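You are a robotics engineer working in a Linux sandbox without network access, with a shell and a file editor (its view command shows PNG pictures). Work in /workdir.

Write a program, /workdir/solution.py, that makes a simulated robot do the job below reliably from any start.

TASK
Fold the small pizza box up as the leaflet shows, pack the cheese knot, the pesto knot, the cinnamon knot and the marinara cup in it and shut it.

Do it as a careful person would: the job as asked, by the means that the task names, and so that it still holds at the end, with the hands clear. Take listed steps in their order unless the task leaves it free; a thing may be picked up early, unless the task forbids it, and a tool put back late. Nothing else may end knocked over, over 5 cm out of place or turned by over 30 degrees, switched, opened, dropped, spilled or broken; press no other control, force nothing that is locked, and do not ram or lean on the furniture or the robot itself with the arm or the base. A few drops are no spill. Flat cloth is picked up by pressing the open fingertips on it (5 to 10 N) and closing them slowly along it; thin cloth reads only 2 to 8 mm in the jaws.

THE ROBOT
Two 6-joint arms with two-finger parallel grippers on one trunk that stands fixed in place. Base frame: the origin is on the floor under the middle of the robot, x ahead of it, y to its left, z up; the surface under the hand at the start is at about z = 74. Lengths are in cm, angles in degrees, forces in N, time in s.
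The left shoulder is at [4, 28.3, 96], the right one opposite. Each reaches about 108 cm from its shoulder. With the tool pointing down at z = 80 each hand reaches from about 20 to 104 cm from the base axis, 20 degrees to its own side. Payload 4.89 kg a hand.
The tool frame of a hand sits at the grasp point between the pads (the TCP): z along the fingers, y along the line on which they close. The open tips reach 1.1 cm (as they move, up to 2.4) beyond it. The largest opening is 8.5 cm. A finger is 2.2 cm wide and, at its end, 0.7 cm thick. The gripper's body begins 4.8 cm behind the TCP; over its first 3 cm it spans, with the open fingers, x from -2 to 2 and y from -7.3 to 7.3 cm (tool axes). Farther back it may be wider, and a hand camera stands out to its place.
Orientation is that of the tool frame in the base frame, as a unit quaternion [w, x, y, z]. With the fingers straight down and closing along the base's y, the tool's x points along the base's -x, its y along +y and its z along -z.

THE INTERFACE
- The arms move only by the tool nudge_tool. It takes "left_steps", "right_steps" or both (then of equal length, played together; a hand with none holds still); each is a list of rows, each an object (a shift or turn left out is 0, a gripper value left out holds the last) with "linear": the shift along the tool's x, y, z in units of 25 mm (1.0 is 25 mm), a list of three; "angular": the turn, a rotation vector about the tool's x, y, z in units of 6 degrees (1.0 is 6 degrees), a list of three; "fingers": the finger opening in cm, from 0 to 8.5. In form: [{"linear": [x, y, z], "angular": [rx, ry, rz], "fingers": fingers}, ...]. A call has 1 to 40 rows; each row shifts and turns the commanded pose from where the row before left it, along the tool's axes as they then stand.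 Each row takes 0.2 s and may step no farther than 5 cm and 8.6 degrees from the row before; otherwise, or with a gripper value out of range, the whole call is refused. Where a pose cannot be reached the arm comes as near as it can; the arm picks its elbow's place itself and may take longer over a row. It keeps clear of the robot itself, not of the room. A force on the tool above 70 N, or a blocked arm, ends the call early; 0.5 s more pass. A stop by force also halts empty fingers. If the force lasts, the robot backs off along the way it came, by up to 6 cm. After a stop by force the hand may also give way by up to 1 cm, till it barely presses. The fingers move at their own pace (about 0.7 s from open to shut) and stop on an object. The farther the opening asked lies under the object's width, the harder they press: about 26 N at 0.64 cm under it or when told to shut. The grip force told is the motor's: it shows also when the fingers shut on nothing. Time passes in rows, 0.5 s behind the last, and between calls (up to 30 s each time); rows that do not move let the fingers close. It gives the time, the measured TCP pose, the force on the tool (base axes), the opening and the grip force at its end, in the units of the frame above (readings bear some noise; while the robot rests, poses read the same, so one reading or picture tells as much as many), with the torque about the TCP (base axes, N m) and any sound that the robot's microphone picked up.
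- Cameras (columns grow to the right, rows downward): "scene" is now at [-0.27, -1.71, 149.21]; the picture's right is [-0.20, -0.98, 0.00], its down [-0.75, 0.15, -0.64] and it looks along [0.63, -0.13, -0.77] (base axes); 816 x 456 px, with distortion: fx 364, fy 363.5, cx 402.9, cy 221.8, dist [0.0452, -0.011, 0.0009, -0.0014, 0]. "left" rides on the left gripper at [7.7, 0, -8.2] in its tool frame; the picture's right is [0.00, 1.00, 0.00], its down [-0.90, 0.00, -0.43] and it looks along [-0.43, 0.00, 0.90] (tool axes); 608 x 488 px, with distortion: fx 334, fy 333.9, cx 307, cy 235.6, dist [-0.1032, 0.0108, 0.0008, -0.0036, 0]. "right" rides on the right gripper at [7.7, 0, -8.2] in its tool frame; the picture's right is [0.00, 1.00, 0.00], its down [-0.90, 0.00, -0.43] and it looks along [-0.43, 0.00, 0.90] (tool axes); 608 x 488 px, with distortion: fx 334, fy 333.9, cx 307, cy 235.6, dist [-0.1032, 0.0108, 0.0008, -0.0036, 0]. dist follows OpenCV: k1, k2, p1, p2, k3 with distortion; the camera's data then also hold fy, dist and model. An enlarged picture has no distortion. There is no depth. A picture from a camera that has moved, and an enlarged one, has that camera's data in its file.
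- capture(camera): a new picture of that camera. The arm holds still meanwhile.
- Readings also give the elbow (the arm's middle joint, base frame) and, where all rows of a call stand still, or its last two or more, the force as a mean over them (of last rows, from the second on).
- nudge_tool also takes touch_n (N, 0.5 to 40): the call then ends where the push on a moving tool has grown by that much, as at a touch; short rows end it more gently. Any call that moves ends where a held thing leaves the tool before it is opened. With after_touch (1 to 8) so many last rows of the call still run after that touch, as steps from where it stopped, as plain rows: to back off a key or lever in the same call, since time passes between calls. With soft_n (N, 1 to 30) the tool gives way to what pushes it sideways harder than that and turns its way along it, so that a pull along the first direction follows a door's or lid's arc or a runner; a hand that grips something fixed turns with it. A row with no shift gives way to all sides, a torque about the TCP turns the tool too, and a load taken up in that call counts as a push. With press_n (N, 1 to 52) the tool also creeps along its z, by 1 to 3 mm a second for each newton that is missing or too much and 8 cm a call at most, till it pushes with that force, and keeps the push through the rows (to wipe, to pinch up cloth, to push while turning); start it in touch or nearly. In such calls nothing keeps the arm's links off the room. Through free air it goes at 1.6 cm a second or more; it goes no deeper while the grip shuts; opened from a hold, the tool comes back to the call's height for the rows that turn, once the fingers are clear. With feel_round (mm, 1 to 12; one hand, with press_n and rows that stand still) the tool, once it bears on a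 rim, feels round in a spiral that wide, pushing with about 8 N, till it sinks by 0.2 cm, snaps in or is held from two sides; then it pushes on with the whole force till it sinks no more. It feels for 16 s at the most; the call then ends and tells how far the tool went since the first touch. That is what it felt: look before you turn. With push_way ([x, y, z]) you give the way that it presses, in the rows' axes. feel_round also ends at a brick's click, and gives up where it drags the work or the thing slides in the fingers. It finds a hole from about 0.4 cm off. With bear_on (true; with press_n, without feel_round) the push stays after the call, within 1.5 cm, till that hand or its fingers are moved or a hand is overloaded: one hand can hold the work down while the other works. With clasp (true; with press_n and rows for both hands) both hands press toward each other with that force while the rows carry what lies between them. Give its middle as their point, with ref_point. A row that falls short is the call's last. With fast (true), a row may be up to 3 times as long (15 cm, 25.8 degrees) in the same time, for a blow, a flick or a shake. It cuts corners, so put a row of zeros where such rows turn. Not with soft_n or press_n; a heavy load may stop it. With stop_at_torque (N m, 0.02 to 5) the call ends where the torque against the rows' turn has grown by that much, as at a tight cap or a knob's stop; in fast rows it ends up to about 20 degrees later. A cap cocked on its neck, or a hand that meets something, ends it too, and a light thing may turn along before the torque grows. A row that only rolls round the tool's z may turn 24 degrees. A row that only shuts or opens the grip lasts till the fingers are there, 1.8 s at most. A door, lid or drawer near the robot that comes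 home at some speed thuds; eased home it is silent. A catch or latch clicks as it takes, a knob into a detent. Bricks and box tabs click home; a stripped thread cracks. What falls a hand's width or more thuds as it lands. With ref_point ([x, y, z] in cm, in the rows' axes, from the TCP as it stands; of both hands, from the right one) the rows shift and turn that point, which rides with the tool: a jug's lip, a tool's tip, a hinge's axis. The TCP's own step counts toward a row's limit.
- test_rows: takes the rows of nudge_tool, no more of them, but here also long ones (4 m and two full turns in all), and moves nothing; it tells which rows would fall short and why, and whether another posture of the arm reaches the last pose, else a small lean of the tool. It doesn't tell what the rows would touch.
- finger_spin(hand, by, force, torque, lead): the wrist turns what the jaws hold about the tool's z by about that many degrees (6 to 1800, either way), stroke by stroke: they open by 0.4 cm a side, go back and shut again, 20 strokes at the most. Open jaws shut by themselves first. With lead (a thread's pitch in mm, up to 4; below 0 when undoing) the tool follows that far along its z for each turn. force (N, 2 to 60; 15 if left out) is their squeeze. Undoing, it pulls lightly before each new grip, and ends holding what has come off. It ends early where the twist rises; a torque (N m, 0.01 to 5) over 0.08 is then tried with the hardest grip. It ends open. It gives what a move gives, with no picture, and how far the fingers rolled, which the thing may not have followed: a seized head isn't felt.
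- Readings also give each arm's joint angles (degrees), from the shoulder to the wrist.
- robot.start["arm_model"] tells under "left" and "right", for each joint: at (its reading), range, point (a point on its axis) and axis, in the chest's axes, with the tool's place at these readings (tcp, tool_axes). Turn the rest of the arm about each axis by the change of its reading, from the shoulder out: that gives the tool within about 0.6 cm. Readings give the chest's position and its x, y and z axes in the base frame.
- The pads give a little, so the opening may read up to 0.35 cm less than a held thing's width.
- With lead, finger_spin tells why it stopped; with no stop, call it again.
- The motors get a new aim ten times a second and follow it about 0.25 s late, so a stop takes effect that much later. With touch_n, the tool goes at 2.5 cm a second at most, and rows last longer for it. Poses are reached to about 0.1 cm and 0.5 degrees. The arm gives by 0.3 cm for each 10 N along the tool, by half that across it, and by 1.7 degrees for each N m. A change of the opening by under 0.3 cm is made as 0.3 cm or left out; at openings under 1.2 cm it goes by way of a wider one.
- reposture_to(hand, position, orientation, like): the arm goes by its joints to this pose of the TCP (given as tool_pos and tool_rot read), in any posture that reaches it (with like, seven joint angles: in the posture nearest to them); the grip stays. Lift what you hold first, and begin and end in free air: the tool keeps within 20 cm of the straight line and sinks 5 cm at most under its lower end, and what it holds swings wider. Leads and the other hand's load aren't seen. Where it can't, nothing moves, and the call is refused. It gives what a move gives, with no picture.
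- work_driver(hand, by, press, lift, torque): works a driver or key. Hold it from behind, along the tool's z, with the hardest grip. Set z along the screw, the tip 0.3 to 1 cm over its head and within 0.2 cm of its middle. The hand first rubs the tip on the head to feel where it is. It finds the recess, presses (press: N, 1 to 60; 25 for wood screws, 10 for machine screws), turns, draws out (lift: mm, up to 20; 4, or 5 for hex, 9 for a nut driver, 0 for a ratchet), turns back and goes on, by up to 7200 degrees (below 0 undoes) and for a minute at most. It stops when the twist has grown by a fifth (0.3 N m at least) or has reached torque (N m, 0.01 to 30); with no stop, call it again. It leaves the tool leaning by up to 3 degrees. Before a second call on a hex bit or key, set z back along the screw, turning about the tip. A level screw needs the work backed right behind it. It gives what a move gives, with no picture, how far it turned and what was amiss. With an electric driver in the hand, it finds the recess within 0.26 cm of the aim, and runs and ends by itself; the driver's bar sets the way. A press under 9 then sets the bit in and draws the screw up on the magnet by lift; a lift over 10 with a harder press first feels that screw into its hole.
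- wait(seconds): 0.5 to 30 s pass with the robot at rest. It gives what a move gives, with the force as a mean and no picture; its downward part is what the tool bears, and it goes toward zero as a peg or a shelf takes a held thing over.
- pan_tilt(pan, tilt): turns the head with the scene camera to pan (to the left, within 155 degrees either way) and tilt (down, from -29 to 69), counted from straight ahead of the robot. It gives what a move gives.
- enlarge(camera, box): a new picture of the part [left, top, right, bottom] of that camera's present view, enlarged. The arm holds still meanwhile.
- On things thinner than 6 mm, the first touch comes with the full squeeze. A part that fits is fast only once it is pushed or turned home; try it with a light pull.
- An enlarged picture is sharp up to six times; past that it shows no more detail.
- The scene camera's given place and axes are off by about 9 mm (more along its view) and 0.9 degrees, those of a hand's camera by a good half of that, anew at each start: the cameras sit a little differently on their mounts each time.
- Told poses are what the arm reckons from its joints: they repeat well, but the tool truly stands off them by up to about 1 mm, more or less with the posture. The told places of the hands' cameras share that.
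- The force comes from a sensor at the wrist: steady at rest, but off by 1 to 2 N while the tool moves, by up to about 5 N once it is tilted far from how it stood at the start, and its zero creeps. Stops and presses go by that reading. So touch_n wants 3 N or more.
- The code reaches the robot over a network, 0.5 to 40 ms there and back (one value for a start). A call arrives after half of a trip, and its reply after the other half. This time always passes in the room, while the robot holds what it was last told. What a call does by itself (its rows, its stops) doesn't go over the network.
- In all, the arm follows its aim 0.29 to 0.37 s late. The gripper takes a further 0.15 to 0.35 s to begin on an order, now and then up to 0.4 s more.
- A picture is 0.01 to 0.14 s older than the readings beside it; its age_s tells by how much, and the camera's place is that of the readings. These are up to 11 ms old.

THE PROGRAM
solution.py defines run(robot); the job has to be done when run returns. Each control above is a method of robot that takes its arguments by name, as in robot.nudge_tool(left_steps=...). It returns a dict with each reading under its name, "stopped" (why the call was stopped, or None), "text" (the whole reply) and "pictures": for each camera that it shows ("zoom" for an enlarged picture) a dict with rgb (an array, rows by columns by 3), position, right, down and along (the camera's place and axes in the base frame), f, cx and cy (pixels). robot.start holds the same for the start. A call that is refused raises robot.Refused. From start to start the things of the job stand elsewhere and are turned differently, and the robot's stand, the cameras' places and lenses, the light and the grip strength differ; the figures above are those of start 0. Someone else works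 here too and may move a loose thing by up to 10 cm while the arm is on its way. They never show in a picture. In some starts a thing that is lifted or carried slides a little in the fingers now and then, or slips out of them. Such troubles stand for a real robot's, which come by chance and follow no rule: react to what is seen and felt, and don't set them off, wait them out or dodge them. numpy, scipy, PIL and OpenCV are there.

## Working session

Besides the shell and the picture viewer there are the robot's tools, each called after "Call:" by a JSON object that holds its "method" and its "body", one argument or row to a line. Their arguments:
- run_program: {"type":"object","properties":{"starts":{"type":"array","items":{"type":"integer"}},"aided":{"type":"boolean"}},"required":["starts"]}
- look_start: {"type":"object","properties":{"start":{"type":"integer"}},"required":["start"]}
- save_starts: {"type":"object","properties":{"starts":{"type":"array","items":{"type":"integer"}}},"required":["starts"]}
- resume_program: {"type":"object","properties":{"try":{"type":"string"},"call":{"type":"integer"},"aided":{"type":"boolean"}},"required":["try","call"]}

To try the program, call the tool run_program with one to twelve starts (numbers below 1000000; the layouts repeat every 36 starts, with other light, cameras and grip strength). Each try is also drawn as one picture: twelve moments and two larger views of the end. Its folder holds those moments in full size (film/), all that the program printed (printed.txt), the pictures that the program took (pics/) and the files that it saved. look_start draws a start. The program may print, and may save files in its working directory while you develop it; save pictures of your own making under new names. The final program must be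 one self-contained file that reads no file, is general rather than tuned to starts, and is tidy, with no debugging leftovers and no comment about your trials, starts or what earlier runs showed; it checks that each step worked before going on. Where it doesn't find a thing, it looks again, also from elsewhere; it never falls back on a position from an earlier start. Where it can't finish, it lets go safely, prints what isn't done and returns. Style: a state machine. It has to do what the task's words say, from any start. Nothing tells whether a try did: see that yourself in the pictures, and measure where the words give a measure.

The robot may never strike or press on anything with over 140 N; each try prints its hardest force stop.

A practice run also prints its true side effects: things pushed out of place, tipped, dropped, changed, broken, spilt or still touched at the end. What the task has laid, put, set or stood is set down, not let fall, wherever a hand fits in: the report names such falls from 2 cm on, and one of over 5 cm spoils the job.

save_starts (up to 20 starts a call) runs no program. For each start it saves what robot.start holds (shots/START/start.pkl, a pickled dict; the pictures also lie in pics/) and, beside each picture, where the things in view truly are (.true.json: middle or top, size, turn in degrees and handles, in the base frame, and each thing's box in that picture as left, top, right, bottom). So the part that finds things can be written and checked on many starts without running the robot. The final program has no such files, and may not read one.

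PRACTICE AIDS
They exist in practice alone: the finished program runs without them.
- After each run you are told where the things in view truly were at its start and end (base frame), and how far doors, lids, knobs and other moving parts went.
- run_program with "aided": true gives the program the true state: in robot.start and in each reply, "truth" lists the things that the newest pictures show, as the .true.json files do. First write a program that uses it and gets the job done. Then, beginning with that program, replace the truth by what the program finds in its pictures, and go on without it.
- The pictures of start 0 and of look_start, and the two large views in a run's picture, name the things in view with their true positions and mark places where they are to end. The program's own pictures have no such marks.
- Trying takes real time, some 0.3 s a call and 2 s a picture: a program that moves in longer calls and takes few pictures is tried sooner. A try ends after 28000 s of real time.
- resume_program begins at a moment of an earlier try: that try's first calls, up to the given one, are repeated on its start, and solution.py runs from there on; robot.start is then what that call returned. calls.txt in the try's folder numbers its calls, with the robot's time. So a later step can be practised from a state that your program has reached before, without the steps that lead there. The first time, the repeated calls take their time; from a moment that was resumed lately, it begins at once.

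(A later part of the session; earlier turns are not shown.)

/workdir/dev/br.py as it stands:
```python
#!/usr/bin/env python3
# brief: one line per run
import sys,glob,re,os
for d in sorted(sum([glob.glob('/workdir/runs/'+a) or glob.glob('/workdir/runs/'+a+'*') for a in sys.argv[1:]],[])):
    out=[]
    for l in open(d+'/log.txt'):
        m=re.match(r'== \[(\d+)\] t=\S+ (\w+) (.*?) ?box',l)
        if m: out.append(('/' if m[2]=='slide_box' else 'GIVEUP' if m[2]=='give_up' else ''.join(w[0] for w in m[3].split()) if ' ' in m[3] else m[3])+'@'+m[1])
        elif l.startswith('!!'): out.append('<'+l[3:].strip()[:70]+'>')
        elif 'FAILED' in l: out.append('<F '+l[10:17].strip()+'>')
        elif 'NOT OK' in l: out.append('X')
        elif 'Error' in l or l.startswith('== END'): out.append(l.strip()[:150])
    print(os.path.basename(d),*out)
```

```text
truly, at the start (base frame, cm): small pizza box middle [76.4, -19.9, 74.1], turned -128.0 degrees; cheese knot middle [55.5, 14.4, 75.7], turned -158.0 degrees; small pizza box inside top [76.5, -20.0, 74.3], turned -128.0 degrees; pesto knot middle [47.7, 11.3, 75.7], turned -108.0 degrees; cinnamon knot middle [58.6, 6.6, 75.7], turned -58.0 degrees; marinara cup middle [50.8, 3.5, 75.7], turned -158.0 degrees; small pizza box right side middle [69.1, -29.1, 74.1], turned to 0.0 degrees (shut 90.0, open 0.0); small pizza box right front ear middle [59.5, -21.5, 74.1], turned to -0.0 degrees (shut 90.0, open 0.0); order tray middle [53.1, 8.9, 74.6], turned -158.0 degrees; small pizza box front wall middle [66.7, -12.3, 74.1], turned to -0.0 degrees (shut 90.0, open 0.0); small pizza box right back ear middle [78.7, -36.6, 74.1], turned to 0.0 degrees (shut 90.0, open 0.0); small pizza box wall top middle [64.5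, -10.6, 74.1], turned to -0.0 degrees (shut 90.0, open 0.0); small pizza box inner wall middle [62.2, -8.8, 74.1], turned to 0.0 degrees (shut 90.0, open 0.0); small pizza box back wall middle [86.0, -27.4, 74.1], turned to -0.0 degrees (shut 90.0, open 0.0); small pizza box left side middle [83.6, -10.6, 74.1], turned to 0.0 degrees (shut 90.0, open 0.0); small pizza box left front ear middle [73.9, -3.1, 74.1], turned to -0.0 degrees (shut 90.0, open 0.0)
truly, at the end (base frame, cm): small pizza box inside top [70.4, -9.9, 74.3], turned -166.0 degrees; small pizza box lid middle [70.5, -10.3, 78.9], turned to 92.8 degrees (shut 90.0, open 0.0); small pizza box wall top middle [68.1, -0.7, 79.3], turned to 87.9 degrees (shut 90.0, open 0.0); small pizza box right lid wing middle [62.1, -12.1, 76.9], turned to 92.2 degrees (shut 90.0, open 0.0); small pizza box right side middle [61.5, -12.0, 76.7], turned to 90.0 degrees (shut 90.0, open 0.0); small pizza box inner wall middle [68.2, -1.1, 76.8], turned to 91.3 degrees (shut 90.0, open 0.0); small pizza box lid flap middle [68.2, -1.4, 76.5], turned to 87.3 degrees (shut 90.0, open 0.0); small pizza box front wall middle [68.0, -0.4, 76.7], turned to 89.4 degrees (shut 90.0, open 0.0); small pizza box back wall middle [72.7, -19.2, 76.7], turned to 89.3 degrees (shut 90.0, open 0.0); small pizza box left lid wing middle [78.8, -7.9, 76.9], turned to 91.6 degrees (shut 90.0, open 0.0); small pizza box left side middle [79.2, -7.5, 76.7], turned to 89.9 degrees (shut 90.0, open 0.0); order tray middle [53.1, 8.9, 74.6], turned -158.0 degrees; box leaflet middle [104.2, 0.2, 87.3], turned -36.0 degrees
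truly, parts that move: small pizza box right side turns from 90 (shut) to 0 (open) degrees: 0 at the start, 0 to 155.5 on the way, 90 at the end; small pizza box right front ear turns from 90 (shut) to 0 (open) degrees: -0 at the start, -60.6 to 162.7 on the way, 89.6 at the end; small pizza box front wall turns from 90 (shut) to 0 (open) degrees: -0 at the start, -0 to 90.5 on the way, 89.4 at the end; small pizza box right back ear turns from 90 (shut) to 0 (open) degrees: 0 at the start, -60.6 to 162.7 on the way, 91.9 at the end; small pizza box wall top turns from 90 (shut) to 0 (open) degrees: -0 at the start, -0.1 to 97.8 on the way, 87.9 at the end; small pizza box inner wall turns from 90 (shut) to 0 (open) degrees: 0 at the start, 0 to 107.8 on the way, 91.3 at the end; small pizza box back wall turns from 90 (shut) to 0 (open) degrees: -0 at the start, -1.8 to 90.5 on the way, 89.3 at the end; small pizza box left side turns from 90 (shut) to 0 (open) degrees: 0 at the start, 0 to 156.6 on the way, 89.9 at the end

start 24: the program ran to its end; ended at 1139 s after 468 calls; force stops 0; side effects: none; picture: runs/050_start24/film.png
truly, at the start (base frame, cm): small pizza box middle [73.1, -15.2, 74.1], turned -143.0 degrees; cheese knot middle [64.0, 18.0, 75.7], turned 143.0 degrees; small pizza box inside top [73.2, -15.3, 74.3], turned -143.0 degrees; pesto knot middle [57.4, 23.1, 75.7], turned -167.0 degrees; cinnamon knot middle [59.0, 11.3, 75.7], turned -117.0 degrees; marinara cup middle [52.3, 16.4, 75.7], turned 143.0 degrees; small pizza box right back ear middle [71.0, -31.9, 74.1], turned to 0.0 degrees (shut 90.0, open 0.0); small pizza box back wall middle [80.4, -25.0, 74.1], turned to -0.0 degrees (shut 90.0,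 open 0.0); small pizza box right side middle [63.7, -22.2, 74.1], turned to 0.0 degrees (shut 90.0, open 0.0); small pizza box right lid wing middle [79.1, -41.0, 74.1], turned to 0.0 degrees (shut 90.0, open 0.0); small pizza box lid middle [87.4, -34.3, 74.1], turned to 0.0 degrees (shut 90.0, open 0.0); small pizza box left back ear middle [89.8, -17.9, 74.1], turned to 0.0 degrees (shut 90.0, open 0.0); small pizza box right front ear middle [56.4, -12.4, 74.1], turned to -0.0 degrees (shut 90.0, open 0.0); order tray middle [58.2, 17.2, 74.6], turned 143.0 degrees; small pizza box left side middle [82.5, -8.1, 74.1], turned to 0.0 degrees (shut 90.0, open 0.0); small pizza box front wall middle [65.8, -5.4, 74.1], turned to -0.0 degrees (shut 90.0, open 0.0)
truly, at the end (base frame, cm): small pizza box middle [74.3, -6.2, 74.1], turned 179.0 degrees; cheese knot middle [70.8, -9.8, 75.6], turned -179.0 degrees; small pizza box inside top [74.3, -6.4, 74.3], turned 179.0 degrees; pesto knot middle [77.6, -10.0, 75.6], turned -135.0 degrees; cinnamon knot middle [70.8, -3.0, 75.6], turned -81.0 degrees; marinara cup middle [77.8, -3.1, 75.6], turned -177.0 degrees; small pizza box wall top middle [74.4, 3.1, 79.3], turned to 85.2 degrees (shut 90.0, open 0.0); small pizza box front wall middle [74.4, 3.5, 76.7], turned to 89.5 degrees (shut 90.0, open 0.0); small pizza box lid flap middle [74.4, 2.3, 77.3], turned to 87.9 degrees (shut 90.0, open 0.0); small pizza box inner wall middle [74.4, 2.7, 76.8], turned to 94.0 degrees (shut 90.0, open 0.0); small pizza box lid middle [74.3, -6.9, 79.3], turned to 91.8 degrees (shut 90.0, open 0.0); box leaflet middle [94.7, 18.8, 87.3], turned -55.0 degrees; small pizza box right lid wing middle [65.7, -6.5, 77.3], turned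 to 91.4 degrees (shut 90.0, open 0.0); small pizza box right side middle [65.1, -6.1, 76.7], turned to 89.7 degrees (shut 90.0, open 0.0); small pizza box right back ear middle [67.9, -15.4, 76.7], turned to 91.2 degrees (shut 90.0, open 0.0); small pizza box back wall middle [74.2, -16.0, 76.7], turned to 87.7 degrees (shut 90.0, open 0.0)
truly, parts that move: small pizza box right back ear turns from 90 (shut) to 0 (open) degrees: 0 at the start, -56.5 to 161.4 on the way, 91.2 at the end; small pizza box back wall turns from 90 (shut) to 0 (open) degrees: -0 at the start, -1.5 to 90.5 on the way, 87.7 at the end; small pizza box right side turns from 90 (shut) to 0 (open) degrees: 0 at the start, 0 to 154.2 on the way, 89.7 at the end; small pizza box right lid wing turns from 90 (shut) to 0 (open) degrees: 0 at the start, 0 to 157.5 on the way, 91.4 at the end; small pizza box lid turns from 90 (shut) to 0 (open) degrees: 0 at the start, -0.5 to 91.8 on the way, 91.8 at the end; small pizza box left back ear turns from 90 (shut) to 0 (open) degrees: 0 at the start, -42.5 to 164.7 on the way, 91.3 at the end; small pizza box right front ear turns from 90 (shut) to 0 (open) degrees: -0 at the start, -56.5 to 165.3 on the way, 89.6 at the end; small pizza box left side turns from 90 (shut) to 0 (open) degrees: 0 at the start, 0 to 150.5 on the way, 89.5 at the end

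start 26: the program ran to its end; ended at 1174 s after 500 calls; force stops 0; side effects: none; picture: runs/050_start26/film.png
truly, at the start (base frame, cm): small pizza box middle [82.4, -22.7, 74.1], turned -157.0 degrees; cheese knot middle [53.3, 14.8, 75.7], turned -50.0 degrees; small pizza box inside top [82.5, -22.9, 74.3], turned -157.0 degrees; pesto knot middle [58.7, 8.4, 75.7], turned 0.0 degrees; cinnamon knot middle [59.7, 20.2, 75.7], turned 50.0 degrees; marinara cup middle [65.1, 13.8, 75.7], turned -50.0 degrees; small pizza box right front ear middle [66.8, -16.0, 74.1], turned to -0.0 degrees (shut 90.0, open 0.0); small pizza box right side middle [71.6, -27.3, 74.1], turned to -0.0 degrees (shut 90.0, open 0.0); order tray middle [59.2, 14.3, 74.6], turned -50.0 degrees; small pizza box right back ear middle [76.4, -38.5, 74.1], turned to 0.0 degrees (shut 90.0, open 0.0); small pizza box front wall middle [77.6, -11.4, 74.1], turned to -0.0 degrees (shut 90.0, open 0.0); small pizza box wall top middle [76.5, -8.8, 74.1], turned to -0.0 degrees (shut 90.0, open 0.0); small pizza box inner wall middle [75.4, -6.2, 74.1], turned to -0.0 degrees (shut 90.0, open 0.0); small pizza box back wall middle [87.2, -34.0, 74.1], turned to -0.0 degrees (shut 90.0, open 0.0); small pizza box right lid wing middle [82.0, -49.2, 74.1], turned to 0.0 degrees (shut 90.0, open 0.0); small pizza box left front ear middle [88.4, -6.9, 74.1], turned to -0.0 degrees (shut 90.0, open 0.0)
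truly, at the end (base frame, cm): small pizza box middle [74.4, -7.1, 74.1], turned 168.0 degrees; cheese knot middle [70.5, -9.9, 75.6], turned -34.0 degrees; small pizza box inside top [74.3, -7.3, 74.3], turned 168.0 degrees; pesto knot middle [77.0, -11.3, 75.6], turned -5.0 degrees; cinnamon knot middle [71.9, -3.0, 75.6], turned 68.0 degrees; marinara cup middle [78.6, -4.7, 75.6], turned -59.0 degrees; small pizza box wall top middle [76.4, 2.0, 79.3], turned to 81.7 degrees (shut 90.0, open 0.0); small pizza box front wall middle [76.5, 2.3, 76.7], turned to 89.5 degrees (shut 90.0, open 0.0); small pizza box lid flap middle [76.2, 1.2, 77.3], turned to 87.9 degrees (shut 90.0, open 0.0); small pizza box inner wall middle [76.3, 1.6, 76.8], turned to 97.4 degrees (shut 90.0, open 0.0); small pizza box lid middle [74.2, -7.8, 79.3], turned to 91.8 degrees (shut 90.0, open 0.0); small pizza box right lid wing middle [65.9, -5.6, 77.3], turned to 91.2 degrees (shut 90.0, open 0.0); small pizza box right side middle [65.4, -5.2, 76.7], turned to 89.9 degrees (shut 90.0, open 0.0); small pizza box right back ear middle [66.3, -14.8, 76.7], turned to 92.3 degrees (shut 90.0, open 0.0); small pizza box back wall middle [72.3, -16.7, 76.7], turned to 87.8 degrees (shut 90.0, open 0.0); small pizza box left lid wing middle [82.8, -9.3, 77.3], turned to 90.3 degrees (shut 90.0, open 0.0)
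truly, parts that move: small pizza box right front ear turns from 90 (shut) to 0 (open) degrees: -0 at the start, -57.9 to 159.8 on the way, 89.6 at the end; small pizza box right side turns from 90 (shut) to 0 (open) degrees: -0 at the start, -0 to 154.6 on the way, 89.9 at the end; small pizza box right back ear turns from 90 (shut) to 0 (open) degrees: 0 at the start, -57.8 to 165.6 on the way, 92.3 at the end; small pizza box front wall turns from 90 (shut) to 0 (open) degrees: -0 at the start, -0 to 90.5 on the way, 89.5 at the end; small pizza box wall top turns from 90 (shut) to 0 (open) degrees: -0 at the start, -0.1 to 97.7 on the way, 81.7 at the end; small pizza box inner wall turns from 90 (shut) to 0 (open) degrees: -0 at the start, -0 to 108.7 on the way, 97.4 at the end; small pizza box back wall turns from 90 (shut) to 0 (open) degrees: -0 at the start, -0.2 to 90.5 on the way, 87.8 at the end; small pizza box right lid wing turns from 90 (shut) to 0 (open) degrees: 0 at the start, 0 to 157.5 on the way, 91.2 at the end

start 27: the program ran to its end; ended at 1130 s after 473 calls; force stops 0; side effects: none; picture: runs/050_start27/film.png
truly, at the start (base frame, cm): small pizza box middle [71.4, -18.3, 74.1], turned -161.0 degrees; cheese knot middle [55.0, 6.8, 75.7], turned 53.0 degrees; small pizza box inside top [71.5, -18.5, 74.3], turned -161.0 degrees; pesto knot middle [60.0, 13.5, 75.7], turned 103.0 degrees; cinnamon knot middle [48.3, 11.8, 75.7], turned 153.0 degrees; marinara cup middle [53.3, 18.5, 75.7], turned 53.0 degrees; small pizza box right side middle [60.4, -22.2, 74.1], turned to 0.0 degrees (shut 90.0, open 0.0); small pizza box right back ear middle [64.4, -33.6, 74.1], turned to 0.0 degrees (shut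 90.0, open 0.0); small pizza box back wall middle [75.4, -29.9, 74.1], turned to -0.0 degrees (shut 90.0, open 0.0); small pizza box right front ear middle [56.3, -10.6, 74.1], turned to 0.0 degrees (shut 90.0, open 0.0); order tray middle [54.2, 12.7, 74.6], turned 53.0 degrees; small pizza box front wall middle [67.4, -6.8, 74.1], turned to -0.0 degrees (shut 90.0, open 0.0); small pizza box right lid wing middle [69.3, -44.7, 74.1], turned to 0.0 degrees (shut 90.0, open 0.0); small pizza box wall top middle [66.5, -4.0, 74.1], turned to -0.0 degrees (shut 90.0, open 0.0); small pizza box left side middle [82.5, -14.4, 74.1], turned to -0.0 degrees (shut 90.0, open 0.0); box leaflet middle [95.4, 17.9, 87.3], turned -38.0 degrees
truly, at the end (base frame, cm): small pizza box inside top [77.3, -6.4, 74.3], turned -164.0 degrees; small pizza box lid middle [77.4, -6.8, 78.9], turned to 93.4 degrees (shut 90.0, open 0.0); small pizza box wall top middle [74.7, 2.8, 79.3], turned to 86.2 degrees (shut 90.0, open 0.0); small pizza box right lid wing middle [69.0, -8.9, 76.9], turned to 91.5 degrees (shut 90.0, open 0.0); small pizza box right side middle [68.5, -8.8, 76.7], turned to 90.0 degrees (shut 90.0, open 0.0); small pizza box inner wall middle [74.8, 2.4, 76.8], turned to 93.0 degrees (shut 90.0, open 0.0); small pizza box lid flap middle [74.9, 2.0, 76.5], turned to 86.6 degrees (shut 90.0, open 0.0); small pizza box back wall middle [79.9, -15.6, 76.7], turned to 88.6 degrees (shut 90.0, open 0.0); small pizza box front wall middle [74.6, 3.1, 76.7], turned to 89.4 degrees (shut 90.0, open 0.0); small pizza box left lid wing middle [85.7, -4.2, 76.9], turned to 90.7 degrees (shut 90.0, open 0.0); small pizza box left side middle [86.1, -3.7, 76.7], turned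 to 89.6 degrees (shut 90.0, open 0.0); box leaflet middle [95.4, 17.9, 87.3], turned -38.0 degrees; order tray middle [54.2, 12.7, 74.6], turned 53.0 degrees
truly, parts that move: small pizza box right side turns from 90 (shut) to 0 (open) degrees: 0 at the start, 0 to 157.8 on the way, 90 at the end; small pizza box right back ear turns from 90 (shut) to 0 (open) degrees: 0 at the start, -68.3 to 163.1 on the way, 92.1 at the end; small pizza box back wall turns from 90 (shut) to 0 (open) degrees: -0 at the start, -0.1 to 90.6 on the way, 88.6 at the end; small pizza box right front ear turns from 90 (shut) to 0 (open) degrees: 0 at the start, -68.3 to 164.4 on the way, 89.6 at the end; small pizza box front wall turns from 90 (shut) to 0 (open) degrees: -0 at the start, -0 to 89.9 on the way, 89.4 at the end; small pizza box right lid wing turns from 90 (shut) to 0 (open) degrees: 0 at the start, 0 to 157.7 on the way, 91.5 at the end; small pizza box wall top turns from 90 (shut) to 0 (open) degrees: -0 at the start, -0 to 97.2 on the way, 86.2 at the end; small pizza box left side turns from 90 (shut) to 0 (open) degrees: -0 at the start, -0 to 156.3 on the way, 89.6 at the end

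start 28: the program ran to its end; ended at 1135 s after 489 calls; force stops 0; side effects: none; picture: runs/050_start28/film.png
truly, at the start (base frame, cm): small pizza box middle [75.1, -15.4, 74.1], turned -157.0 degrees; cheese knot middle [53.3, 8.2, 75.7], turned 105.0 degrees; small pizza box inside top [75.1, -15.6, 74.3], turned -157.0 degrees; pesto knot middle [51.1, 16.3, 75.7], turned 155.0 degrees; cinnamon knot middle [45.2, 6.0, 75.7], turned -155.0 degrees; marinara cup middle [43.0, 14.2, 75.7], turned 105.0 degrees; order tray middle [48.1, 11.2, 74.6], turned 105.0 degrees; small pizza box right back ear middle [69.1, -31.2, 74.1], turned to 0.0 degrees (shut 90.0, open 0.0); small pizza box right side middle [64.3, -20.0, 74.1], turned to 0.0 degrees (shut 90.0, open 0.0); small pizza box right lid wing middle [74.8, -41.9, 74.1], turned to 0.0 degrees (shut 90.0, open 0.0); small pizza box back wall middle [79.9, -26.6, 74.1], turned to -0.0 degrees (shut 90.0, open 0.0); small pizza box inner wall middle [68.0, 1.1, 74.1], turned to 0.0 degrees (shut 90.0, open 0.0); small pizza box lid middle [84.5, -37.4, 74.1], turned to 0.0 degrees (shut 90.0, open 0.0); box leaflet middle [87.8, 12.0, 87.3], turned -42.0 degrees; small pizza box wall top middle [69.1, -1.5, 74.1], turned to -0.0 degrees (shut 90.0, open 0.0); small pizza box right front ear middle [59.5, -8.8, 74.1], turned to -0.0 degrees (shut 90.0, open 0.0)
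truly, at the end (base frame, cm): small pizza box inside top [68.4, -9.6, 74.3], turned -160.0 degrees; small pizza box lid middle [68.6, -10.1, 79.3], turned to 92.1 degrees (shut 90.0, open 0.0); small pizza box right lid wing middle [60.4, -12.8, 77.3], turned to 91.3 degrees (shut 90.0, open 0.0); small pizza box wall top middle [65.1, -0.6, 79.3], turned to 88.4 degrees (shut 90.0, open 0.0); small pizza box right side middle [59.8, -12.6, 76.7], turned to 90.7 degrees (shut 90.0, open 0.0); small pizza box lid flap middle [65.4, -1.4, 77.2], turned to 87.6 degrees (shut 90.0, open 0.0); small pizza box back wall middle [71.8, -18.6, 76.7], turned to 87.6 degrees (shut 90.0, open 0.0); small pizza box inner wall middle [65.2, -1.0, 76.8], turned to 90.8 degrees (shut 90.0, open 0.0); small pizza box front wall middle [65.0, -0.3, 76.7], turned to 89.4 degrees (shut 90.0, open 0.0); small pizza box left lid wing middle [76.6, -6.7, 77.3], turned to 90.7 degrees (shut 90.0, open 0.0); small pizza box left side middle [76.9, -6.2, 76.7], turned to 90.4 degrees (shut 90.0, open 0.0); box leaflet middle [87.8, 12.0, 87.3], turned -42.0 degrees; order tray middle [48.1, 11.2, 74.6], turned 105.0 degrees
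truly, parts that move: small pizza box right back ear turns from 90 (shut) to 0 (open) degrees: 0 at the start, -73 to 161.6 on the way, 90.9 at the end; small pizza box right side turns from 90 (shut) to 0 (open) degrees: 0 at the start, 0 to 159.3 on the way, 90.7 at the end; small pizza box right lid wing turns from 90 (shut) to 0 (open) degrees: 0 at the start, 0 to 157.5 on the way, 91.3 at the end; small pizza box back wall turns from 90 (shut) to 0 (open) degrees: -0 at the start, -0.9 to 90.5 on the way, 87.6 at the end; small pizza box inner wall turns from 90 (shut) to 0 (open) degrees: 0 at the start, 0 to 110.9 on the way, 90.8 at the end; small pizza box lid turns from 90 (shut) to 0 (open) degrees: 0 at the start, 0 to 92.1 on the way, 92.1 at the end; small pizza box wall top turns from 90 (shut) to 0 (open) degrees: -0 at the start, -0.1 to 97.2 on the way, 88.4 at the end; small pizza box right front ear turns from 90 (shut) to 0 (open) degrees: -0 at the start, -73 to 163.9 on the way, 89.6 at the end

start 32: the program ran to its end; ended at 1138 s after 470 calls; force stops 0; side effects: none; picture: runs/050_start32/film.png
truly, at the start (base frame, cm): small pizza box middle [74.3, -23.3, 74.1], turned -143.0 degrees; cheese knot middle [53.8, 12.2, 75.7], turned 41.0 degrees; small pizza box inside top [74.5, -23.5, 74.3], turned -143.0 degrees; pesto knot middle [60.1, 17.7, 75.7], turned 91.0 degrees; cinnamon knot middle [48.2, 18.5, 75.7], turned 141.0 degrees; marinara cup middle [54.6, 24.0, 75.7], turned 41.0 degrees; small pizza box right front ear middle [57.6, -20.5, 74.1], turned to -0.0 degrees (shut 90.0, open 0.0); small pizza box inner wall middle [63.6, -8.9, 74.1], turned to -0.0 degrees (shut 90.0, open 0.0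); small pizza box wall top middle [65.3, -11.2, 74.1], turned to -0.0 degrees (shut 90.0, open 0.0); small pizza box front wall middle [67.0, -13.5, 74.1], turned to -0.0 degrees (shut 90.0, open 0.0); order tray middle [54.2, 18.1, 74.6], turned 41.0 degrees; small pizza box right side middle [65.0, -30.3, 74.1], turned to -0.0 degrees (shut 90.0, open 0.0); small pizza box left front ear middle [76.4, -6.5, 74.1], turned to -0.0 degrees (shut 90.0, open 0.0); small pizza box left side middle [83.7, -16.3, 74.1], turned to 0.0 degrees (shut 90.0, open 0.0)
truly, at the end (base frame, cm): small pizza box inside top [67.9, -1.7, 74.3], turned -165.0 degrees; small pizza box lid middle [68.0, -2.1, 78.9], turned to 93.2 degrees (shut 90.0, open 0.0); small pizza box wall top middle [65.4, 7.5, 79.3], turned to 87.8 degrees (shut 90.0, open 0.0); small pizza box right lid wing middle [59.6, -4.1, 76.9], turned to 90.8 degrees (shut 90.0, open 0.0); small pizza box right side middle [59.1, -3.9, 76.7], turned to 90.2 degrees (shut 90.0, open 0.0); small pizza box inner wall middle [65.5, 7.2, 76.8], turned to 91.4 degrees (shut 90.0, open 0.0); small pizza box back wall middle [70.5, -10.9, 76.7], turned to 88.9 degrees (shut 90.0, open 0.0); small pizza box lid flap middle [65.6, 6.8, 76.5], turned to 86.9 degrees (shut 90.0, open 0.0); small pizza box front wall middle [65.3, 7.8, 76.7], turned to 89.4 degrees (shut 90.0, open 0.0); small pizza box left lid wing middle [76.3, 0.5, 76.9], turned to 91.7 degrees (shut 90.0, open 0.0); small pizza box left side middle [76.7, 0.9, 76.7], turned to 90.8 degrees (shut 90.0, open 0.0); order tray middle [54.2, 18.1, 74.6], turned 41.0 degrees; box leaflet middle [96.2, 6.8, 87.3], turned -37.0 degrees
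truly, parts that move: small pizza box right front ear turns from 90 (shut) to 0 (open) degrees: -0 at the start, -65 to 161.6 on the way, 89.6 at the end; small pizza box inner wall turns from 90 (shut) to 0 (open) degrees: -0 at the start, -0 to 110.3 on the way, 91.4 at the end; small pizza box wall top turns from 90 (shut) to 0 (open) degrees: -0 at the start, -0 to 97.7 on the way, 87.8 at the end; small pizza box front wall turns from 90 (shut) to 0 (open) degrees: -0 at the start, -0 to 90.3 on the way, 89.4 at the end; small pizza box right side turns from 90 (shut) to 0 (open) degrees: -0 at the start, -0 to 156.8 on the way, 90.2 at the end; small pizza box left front ear turns from 90 (shut) to 0 (open) degrees: -0 at the start, -68.6 to 163.4 on the way, 89.6 at the end; small pizza box left side turns from 90 (shut) to 0 (open) degrees: 0 at the start, 0 to 157.9 on the way, 90.8 at the end; small pizza box back wall turns from 90 (shut) to 0 (open) degrees: -0 at the start, -0.9 to 90.5 on the way, 88.9 at the end

start 33: the program ran to its end; ended at 1123 s after 474 calls; force stops 0; side effects: none; picture: runs/050_start33/film.png
truly, at the start (base frame, cm): small pizza box middle [70.7, -5.2, 74.1], turned -128.0 degrees; cheese knot middle [48.3, 19.1, 75.7], turned 170.0 degrees; small pizza box inside top [70.8, -5.4, 74.3], turned -128.0 degrees; pesto knot middle [40.1, 20.5, 75.7], turned -140.0 degrees; cinnamon knot middle [46.9, 10.8, 75.7], turned -90.0 degrees; marinara cup middle [38.6, 12.2, 75.7], turned 170.0 degrees; small pizza box right front ear middle [53.8, -6.9, 74.1], turned to -0.0 degrees (shut 90.0, open 0.0); small pizza box right side middle [63.4, -14.5, 74.1], turned to 0.0 degrees (shut 90.0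, open 0.0); small pizza box front wall middle [61.0, 2.3, 74.1], turned to -0.0 degrees (shut 90.0, open 0.0); small pizza box wall top middle [58.7, 4.1, 74.1], turned to -0.0 degrees (shut 90.0, open 0.0); small pizza box inner wall middle [56.5, 5.8, 74.1], turned to -0.0 degrees (shut 90.0, open 0.0); small pizza box right back ear middle [73.1, -22.0, 74.1], turned to 0.0 degrees (shut 90.0, open 0.0); small pizza box left front ear middle [68.2, 11.5, 74.1], turned to -0.0 degrees (shut 90.0, open 0.0); box leaflet middle [89.0, 21.8, 87.3], turned -31.0 degrees; small pizza box back wall middle [80.3, -12.8, 74.1], turned to -0.0 degrees (shut 90.0, open 0.0); small pizza box left side middle [77.9, 4.0, 74.1], turned to 0.0 degrees (shut 90.0, open 0.0)
truly, at the end (base frame, cm): small pizza box inside top [69.4, -3.6, 74.3], turned -148.0 degrees; small pizza box lid middle [69.6, -4.0, 78.9], turned to 92.6 degrees (shut 90.0, open 0.0); small pizza box wall top middle [64.4, 4.5, 79.3], turned to 86.7 degrees (shut 90.0, open 0.0); small pizza box right lid wing middle [62.1, -8.3, 76.9], turned to 92.2 degrees (shut 90.0, open 0.0); small pizza box right side middle [61.6, -8.3, 76.7], turned to 91.3 degrees (shut 90.0, open 0.0); small pizza box back wall middle [74.4, -11.7, 76.7], turned to 89.4 degrees (shut 90.0, open 0.0); small pizza box inner wall middle [64.6, 4.1, 76.8], turned to 92.4 degrees (shut 90.0, open 0.0); small pizza box lid flap middle [64.8, 3.8, 76.5], turned to 87.5 degrees (shut 90.0, open 0.0); small pizza box front wall middle [64.2, 4.7, 76.7], turned to 89.5 degrees (shut 90.0, open 0.0); small pizza box left lid wing middle [76.8, 0.9, 76.9], turned to 89.9 degrees (shut 90.0, open 0.0); small pizza box left side middle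 [77.1, 1.3, 76.7], turned to 90.2 degrees (shut 90.0, open 0.0); box leaflet middle [89.0, 21.8, 87.3], turned -31.0 degrees; order tray middle [43.5, 15.6, 74.6], turned 170.0 degrees
truly, parts that move: small pizza box right front ear turns from 90 (shut) to 0 (open) degrees: -0 at the start, -71.1 to 164.4 on the way, 89.6 at the end; small pizza box right side turns from 90 (shut) to 0 (open) degrees: 0 at the start, 0 to 158.6 on the way, 91.3 at the end; small pizza box front wall turns from 90 (shut) to 0 (open) degrees: -0 at the start, -0 to 90.5 on the way, 89.5 at the end; small pizza box wall top turns from 90 (shut) to 0 (open) degrees: -0 at the start, -0 to 97.4 on the way, 86.7 at the end; small pizza box inner wall turns from 90 (shut) to 0 (open) degrees: -0 at the start, -0 to 104.8 on the way, 92.4 at the end; small pizza box right back ear turns from 90 (shut) to 0 (open) degrees: 0 at the start, -71 to 163.7 on the way, 92.2 at the end; small pizza box left front ear turns from 90 (shut) to 0 (open) degrees: -0 at the start, -62.3 to 162.3 on the way, 89.6 at the end; small pizza box back wall turns from 90 (shut) to 0 (open) degrees: -0 at the start, -2 to 90.5 on the way, 89.4 at the end

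start 34: the program ran to its end; ended at 1102 s after 480 calls; force stops 1, the hardest at 70 N; side effects: none; picture: runs/050_start34/film.png
truly, at the start (base frame, cm): small pizza box middle [70.1, -21.1, 74.1], turned -146.0 degrees; cheese knot middle [83.8, 13.9, 75.7], turned 92.0 degrees; small pizza box inside top [70.2, -21.2, 74.3], turned -146.0 degrees; pesto knot middle [83.5, 22.3, 75.7], turned 142.0 degrees; cinnamon knot middle [75.4, 13.7, 75.7], turned -168.0 degrees; marinara cup middle [75.1, 22.1, 75.7], turned 92.0 degrees; small pizza box back wall middle [77.0, -31.2, 74.1], turned to -0.0 degrees (shut 90.0, open 0.0); small pizza box right side middle [60.4, -27.7, 74.1], turned to 0.0 degrees (shut 90.0, open 0.0); small pizza box right back ear middle [67.3, -37.7, 74.1], turned to 0.0 degrees (shut 90.0, open 0.0); small pizza box left side middle [79.8, -14.5, 74.1], turned to 0.0 degrees (shut 90.0, open 0.0); small pizza box left back ear middle [86.7, -24.6, 74.1], turned to 0.0 degrees (shut 90.0, open 0.0); small pizza box front wall middle [63.3, -11.0, 74.1], turned to -0.0 degrees (shut 90.0, open 0.0); small pizza box lid middle [83.6, -40.9, 74.1], turned to 0.0 degrees (shut 90.0, open 0.0); small pizza box right front ear middle [53.6, -17.5, 74.1], turned to -0.0 degrees (shut 90.0, open 0.0); small pizza box right lid wing middle [74.9, -47.2, 74.1], turned to 0.0 degrees (shut 90.0, open 0.0); small pizza box wall top middle [61.6, -8.6, 74.1], turned to -0.0 degrees (shut 90.0, open 0.0)
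truly, at the end (base frame, cm): small pizza box middle [69.3, -14.9, 74.1], turned 52.0 degrees; small pizza box inside top [69.1, -14.8, 74.3], turned 52.0 degrees; small pizza box wall top middle [76.6, -20.7, 79.3], turned to 88.8 degrees (shut 90.0, open 0.0); small pizza box front wall middle [76.9, -20.9, 76.7], turned to 89.4 degrees (shut 90.0, open 0.0); small pizza box inner wall middle [76.3, -20.5, 76.8], turned to 90.4 degrees (shut 90.0, open 0.0); small pizza box lid flap middle [76.0, -20.3, 76.5], turned to 87.0 degrees (shut 90.0, open 0.0); small pizza box lid middle [68.8, -14.6, 78.9], turned to 93.0 degrees (shut 90.0, open 0.0); small pizza box right lid wing middle [74.4, -8.0, 76.9], turned to 91.6 degrees (shut 90.0, open 0.0); small pizza box right side middle [74.9, -7.8, 76.7], turned to 90.1 degrees (shut 90.0, open 0.0); box leaflet middle [104.4, -14.4, 87.3], turned -84.0 degrees; small pizza box back wall middle [61.6, -9.0, 76.7], turned to 89.1 degrees (shut 90.0, open 0.0); small pizza box left lid wing middle [63.7, -21.5, 76.9], turned to 91.8 degrees (shut 90.0, open 0.0); small pizza box left side middle [63.6, -22.1, 76.7], turned to 89.9 degrees (shut 90.0, open 0.0); order tray middle [79.4, 18.0, 74.6], turned 92.0 degrees
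truly, parts that move: small pizza box back wall turns from 90 (shut) to 0 (open) degrees: -0 at the start, -0.3 to 90.6 on the way, 89.1 at the end; small pizza box right side turns from 90 (shut) to 0 (open) degrees: 0 at the start, 0 to 157.8 on the way, 90.1 at the end; small pizza box right back ear turns from 90 (shut) to 0 (open) degrees: 0 at the start, -68.4 to 164.9 on the way, 93 at the end; small pizza box left side turns from 90 (shut) to 0 (open) degrees: 0 at the start, 0 to 156.9 on the way, 89.9 at the end; small pizza box left back ear turns from 90 (shut) to 0 (open) degrees: 0 at the start, -65.2 to 163.8 on the way, 92.2 at the end; small pizza box front wall turns from 90 (shut) to 0 (open) degrees: -0 at the start, -0.1 to 90.5 on the way, 89.4 at the end; small pizza box lid turns from 90 (shut) to 0 (open) degrees: 0 at the start, -1.4 to 93 on the way, 93 at the end; small pizza box right front ear turns from 90 (shut) to 0 (open) degrees: -0 at the start, -68.4 to 161.8 on the way, 89.6 at the end

start 35: the program ran to its end; ended at 1090 s after 475 calls; force stops 0; side effects: none; picture: runs/050_start35/film.png
truly, at the start (base frame, cm): small pizza box middle [77.0, -2.7, 74.1], turned -150.0 degrees; cheese knot middle [46.2, 35.2, 75.7], turned -126.0 degrees; small pizza box inside top [77.1, -2.9, 74.3], turned -150.0 degrees; pesto knot middle [41.2, 28.4, 75.7], turned -76.0 degrees; cinnamon knot middle [53.0, 30.3, 75.7], turned -26.0 degrees; marinara cup middle [48.0, 23.5, 75.7], turned -126.0 degrees; small pizza box right front ear middle [60.7, 2.0, 74.1], turned to -0.0 degrees (shut 90.0, open 0.0); small pizza box right side middle [66.9, -8.6, 74.1], turned to 0.0 degrees (shut 90.0, open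 0.0); small pizza box front wall middle [70.8, 7.9, 74.1], turned to -0.0 degrees (shut 90.0, open 0.0); small pizza box wall top middle [69.4, 10.4, 74.1], turned to -0.0 degrees (shut 90.0, open 0.0); small pizza box inner wall middle [68.0, 12.8, 74.1], turned to -0.0 degrees (shut 90.0, open 0.0); small pizza box right back ear middle [73.0, -19.1, 74.1], turned to 0.0 degrees (shut 90.0, open 0.0); order tray middle [47.1, 29.4, 74.6], turned -126.0 degrees; small pizza box left front ear middle [80.9, 13.8, 74.1], turned to -0.0 degrees (shut 90.0, open 0.0); small pizza box back wall middle [83.1, -13.3, 74.1], turned to -0.0 degrees (shut 90.0, open 0.0); small pizza box left side middle [87.1, 3.2, 74.1], turned to 0.0 degrees (shut 90.0, open 0.0)
truly, at the end (base frame, cm): small pizza box middle [78.7, -5.4, 74.1], turned 174.0 degrees; cheese knot middle [75.1, -8.7, 75.6], turned -118.0 degrees; small pizza box inside top [78.7, -5.6, 74.3], turned 174.0 degrees; pesto knot middle [81.6, -9.3, 75.6], turned -68.0 degrees; cinnamon knot middle [75.6, -2.0, 75.6], turned -19.0 degrees; marinara cup middle [82.5, -2.7, 75.6], turned -133.0 degrees; small pizza box wall top middle [79.7, 3.9, 79.3], turned to 85.8 degrees (shut 90.0, open 0.0); small pizza box front wall middle [79.7, 4.2, 76.7], turned to 89.5 degrees (shut 90.0, open 0.0); small pizza box lid flap middle [79.6, 3.0, 77.4], turned to 88.0 degrees (shut 90.0, open 0.0); small pizza box inner wall middle [79.7, 3.5, 76.8], turned to 93.3 degrees (shut 90.0, open 0.0); small pizza box lid middle [78.6, -6.1, 79.4], turned to 91.7 degrees (shut 90.0, open 0.0); small pizza box right lid wing middle [70.0, -4.8, 77.4], turned to 91.2 degrees (shut 90.0, open 0.0); small pizza box right side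 middle [69.6, -4.4, 76.7], turned to 89.5 degrees (shut 90.0, open 0.0); box leaflet middle [101.1, 23.3, 87.3], turned -50.0 degrees; small pizza box right back ear middle [71.4, -14.0, 76.7], turned to 90.7 degrees (shut 90.0, open 0.0); small pizza box back wall middle [77.6, -15.2, 76.7], turned to 87.6 degrees (shut 90.0, open 0.0)
truly, parts that move: small pizza box right front ear turns from 90 (shut) to 0 (open) degrees: -0 at the start, -60.1 to 161.5 on the way, 89.6 at the end; small pizza box right side turns from 90 (shut) to 0 (open) degrees: 0 at the start, 0 to 155.3 on the way, 89.5 at the end; small pizza box front wall turns from 90 (shut) to 0 (open) degrees: -0 at the start, -0.1 to 90.5 on the way, 89.5 at the end; small pizza box wall top turns from 90 (shut) to 0 (open) degrees: -0 at the start, -0 to 97.7 on the way, 85.8 at the end; small pizza box inner wall turns from 90 (shut) to 0 (open) degrees: -0 at the start, -0 to 105.7 on the way, 93.3 at the end; small pizza box right back ear turns from 90 (shut) to 0 (open) degrees: 0 at the start, -60 to 162.8 on the way, 90.7 at the end; small pizza box left front ear turns from 90 (shut) to 0 (open) degrees: -0 at the start, -60.4 to 159.6 on the way, 89.6 at the end; small pizza box back wall turns from 90 (shut) to 0 (open) degrees: -0 at the start, -0.5 to 90.5 on the way, 87.6 at the end
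```

```bash
cd /workdir; python3 dev/br.py 050
```

```text
050_start19 ls@25 /@54 rs@64 rfe@90 lfe@107 rbe@124 lbe@142 fw@160 /@183 iw@193 <roll front: something is in the way of the fingers> iw@234 lw@257 flap@285 rw@309 /@336 lift@347 raise@364 ck@380 pk@409 ck@436 mc@460 shut@479 == END t=1174.1 calls 501 cpu 22 [  76.4  -25.3 -177. ] FW=89 WT=87 IW=93 LID=92 FLAP=88 RFE=90 LS=90 LW=92 LFE=90 LBE=91
050_start20 rs@26 /@52 ls@63 rfe@92 lfe@110 lbe@128 rbe@146 fw@164 iw@189 flap@228 /@252 rw@262 lw@292 lift@317 /@335 raise@345 ck@360 pk@383 ck@414 mc@443 shut@464 == END t=1097.3 calls 487 cpu 23 [  58.3    1.3 -147. ] FW=90 WT=81 IW=98 BW=89 LID=94 FLAP=86 RS=90 RW=92 RFE=90 RBE=90
050_start21 rs@25 /@50 ls@59 lfe@83 rbe@102 lbe@120 rfe@138 fw@156 /@184 iw@194 flap@233 rw@257 /@280 lw@290 lift@318 raise@335 ck@351 pk@381 ck@404 mc@427 shut@447 == END t=1045.2 calls 469 cpu 20 [ 68.3 -18.2 167. ] FW=89 WT=88 IW=91 LID=92 FLAP=88 RS=90 RW=92 RFE=90 RBE=92 LFE=90
050_start22 rs@24 /@49 ls@58 lbe@81 lfe@99 rbe@116 rfe@134 fw@152 /@176 iw@187 rw@226 flap@250 /@275 lw@286 lift@309 raise@326 ck@342 pk@366 ck@392 mc@418 shut@437 == END t=1098.0 calls 460 cpu 19 [  70.3   -9.8 -166. ] FW=89 WT=88 IW=91 BW=89 LID=93 FLAP=87 RS=90 RW=92 RFE=90 RBE=92
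050_start24 ls@25 /@48 rs@57 rfe@82 lfe@99 rbe@117 /@135 lbe@145 fw@163 iw@186 flap@225 /@249 rw@260 lw@285 lift@309 raise@327 ck@343 pk@367 ck@392 mc@413 /@435 shut@446 == END t=1139.4 calls 468 cpu 21 [ 74.3  -6.2 179. ] FW=90 WT=85 IW=94 LID=92 FLAP=88 RS=90 RW=91 RFE=90 LFE=90
050_start26 /@26 rs@37 /@62 ls@71 lfe@94 rbe@112 rfe@130 lbe@148 /@166 fw@175 /@199 iw@210 /@250 rw@259 /@285 lw@295 flap@320 /@344 lift@354 raise@371 ck@387 pk@410 ck@432 mc@456 shut@478 == END t=1174.2 calls 500 cpu 24 [ 74.4  -7.1 168. ] FW=90 WT=82 IW=97 LID=92 FLAP=88 RS=90 RW=91 RFE=90 RBE=92 LFE=90
050_start27 ls@25 /@49 rs@60 rfe@87 lbe@105 lfe@123 rbe@141 /@158 fw@167 iw@192 flap@232 lw@256 /@281 rw@291 lift@315 raise@333 ck@349 pk@374 ck@395 mc@418 /@438 shut@449 == END t=1129.9 calls 473 cpu 20 [  77.3   -6.2 -164. ] FW=89 WT=86 IW=93 BW=89 LID=93 FLAP=87 RS=90 RW=92 RFE=90 RBE=92
050_start28 rs@22 /@53 ls@64 rfe@98 lfe@115 lbe@132 rbe@150 fw@168 iw@192 /@231 rw@240 /@269 lw@279 flap@307 /@330 lift@341 raise@358 ck@374 pk@399 ck@423 mc@443 shut@466 == END t=1135.1 calls 489 cpu 21 [  68.4   -9.4 -160. ] FW=89 WT=88 IW=91 BW=88 LID=92 FLAP=88 RS=91 RW=91 RFE=90 RBE=91
050_start32 ls@25 /@49 rs@59 rbe@85 lbe@103 rfe@121 /@139 lfe@149 fw@167 iw@190 rw@229 flap@253 /@278 lw@289 lift@312 raise@329 ck@344 pk@371 ck@399 mc@424 shut@447 == END t=1137.8 calls 470 cpu 19 [  67.9   -1.5 -165. ] FW=89 WT=88 IW=91 BW=89 LID=93 FLAP=87 RS=90 RW=91 RFE=90 RBE=94
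050_start33 /@27 rs@38 /@62 ls@72 rfe@96 lbe@115 rbe@133 lfe@151 fw@168 iw@191 /@231 flap@242 lw@267 rw@291 /@315 lift@327 raise@344 ck@359 pk@385 ck@410 mc@430 shut@451 == END t=1122.6 calls 474 cpu 21 [  69.3   -3.5 -148. ] FW=90 WT=87 IW=92 BW=89 LID=93 FLAP=88 RS=91 RW=92 RFE=90 RBE=92
050_start34 ls@25 <fold panel: stopped in row 6 (left hand): the force on the tool passed> ls@41 rs@65 rfe@90 lfe@107 rbe@125 lbe@143 fw@161 /@184 iw@194 lw@232 flap@261 rw@287 /@310 lift@321 raise@338 ck@353 pk@375 ck@407 mc@434 shut@458 == END t=1102.2 calls 480 cpu 21 [ 69.3 -14.9  52. ] FW=89 WT=89 IW=90 LID=93 FLAP=87 RS=90 RW=92 RFE=90 RBE=93 LFE=90
050_start35 rs@26 /@52 ls@63 rbe@88 lfe@106 lbe@124 rfe@142 fw@160 iw@184 /@223 rw@234 lw@259 flap@283 /@307 lift@318 raise@336 ck@352 pk@381 ck@409 mc@432 shut@453 == END t=1090.0 calls 475 cpu 24 [ 78.7  -5.4 174. ] FW=90 WT=86 IW=93 LID=92 FLAP=88 RS=90 RW=91 RFE=90 LFE=90
```

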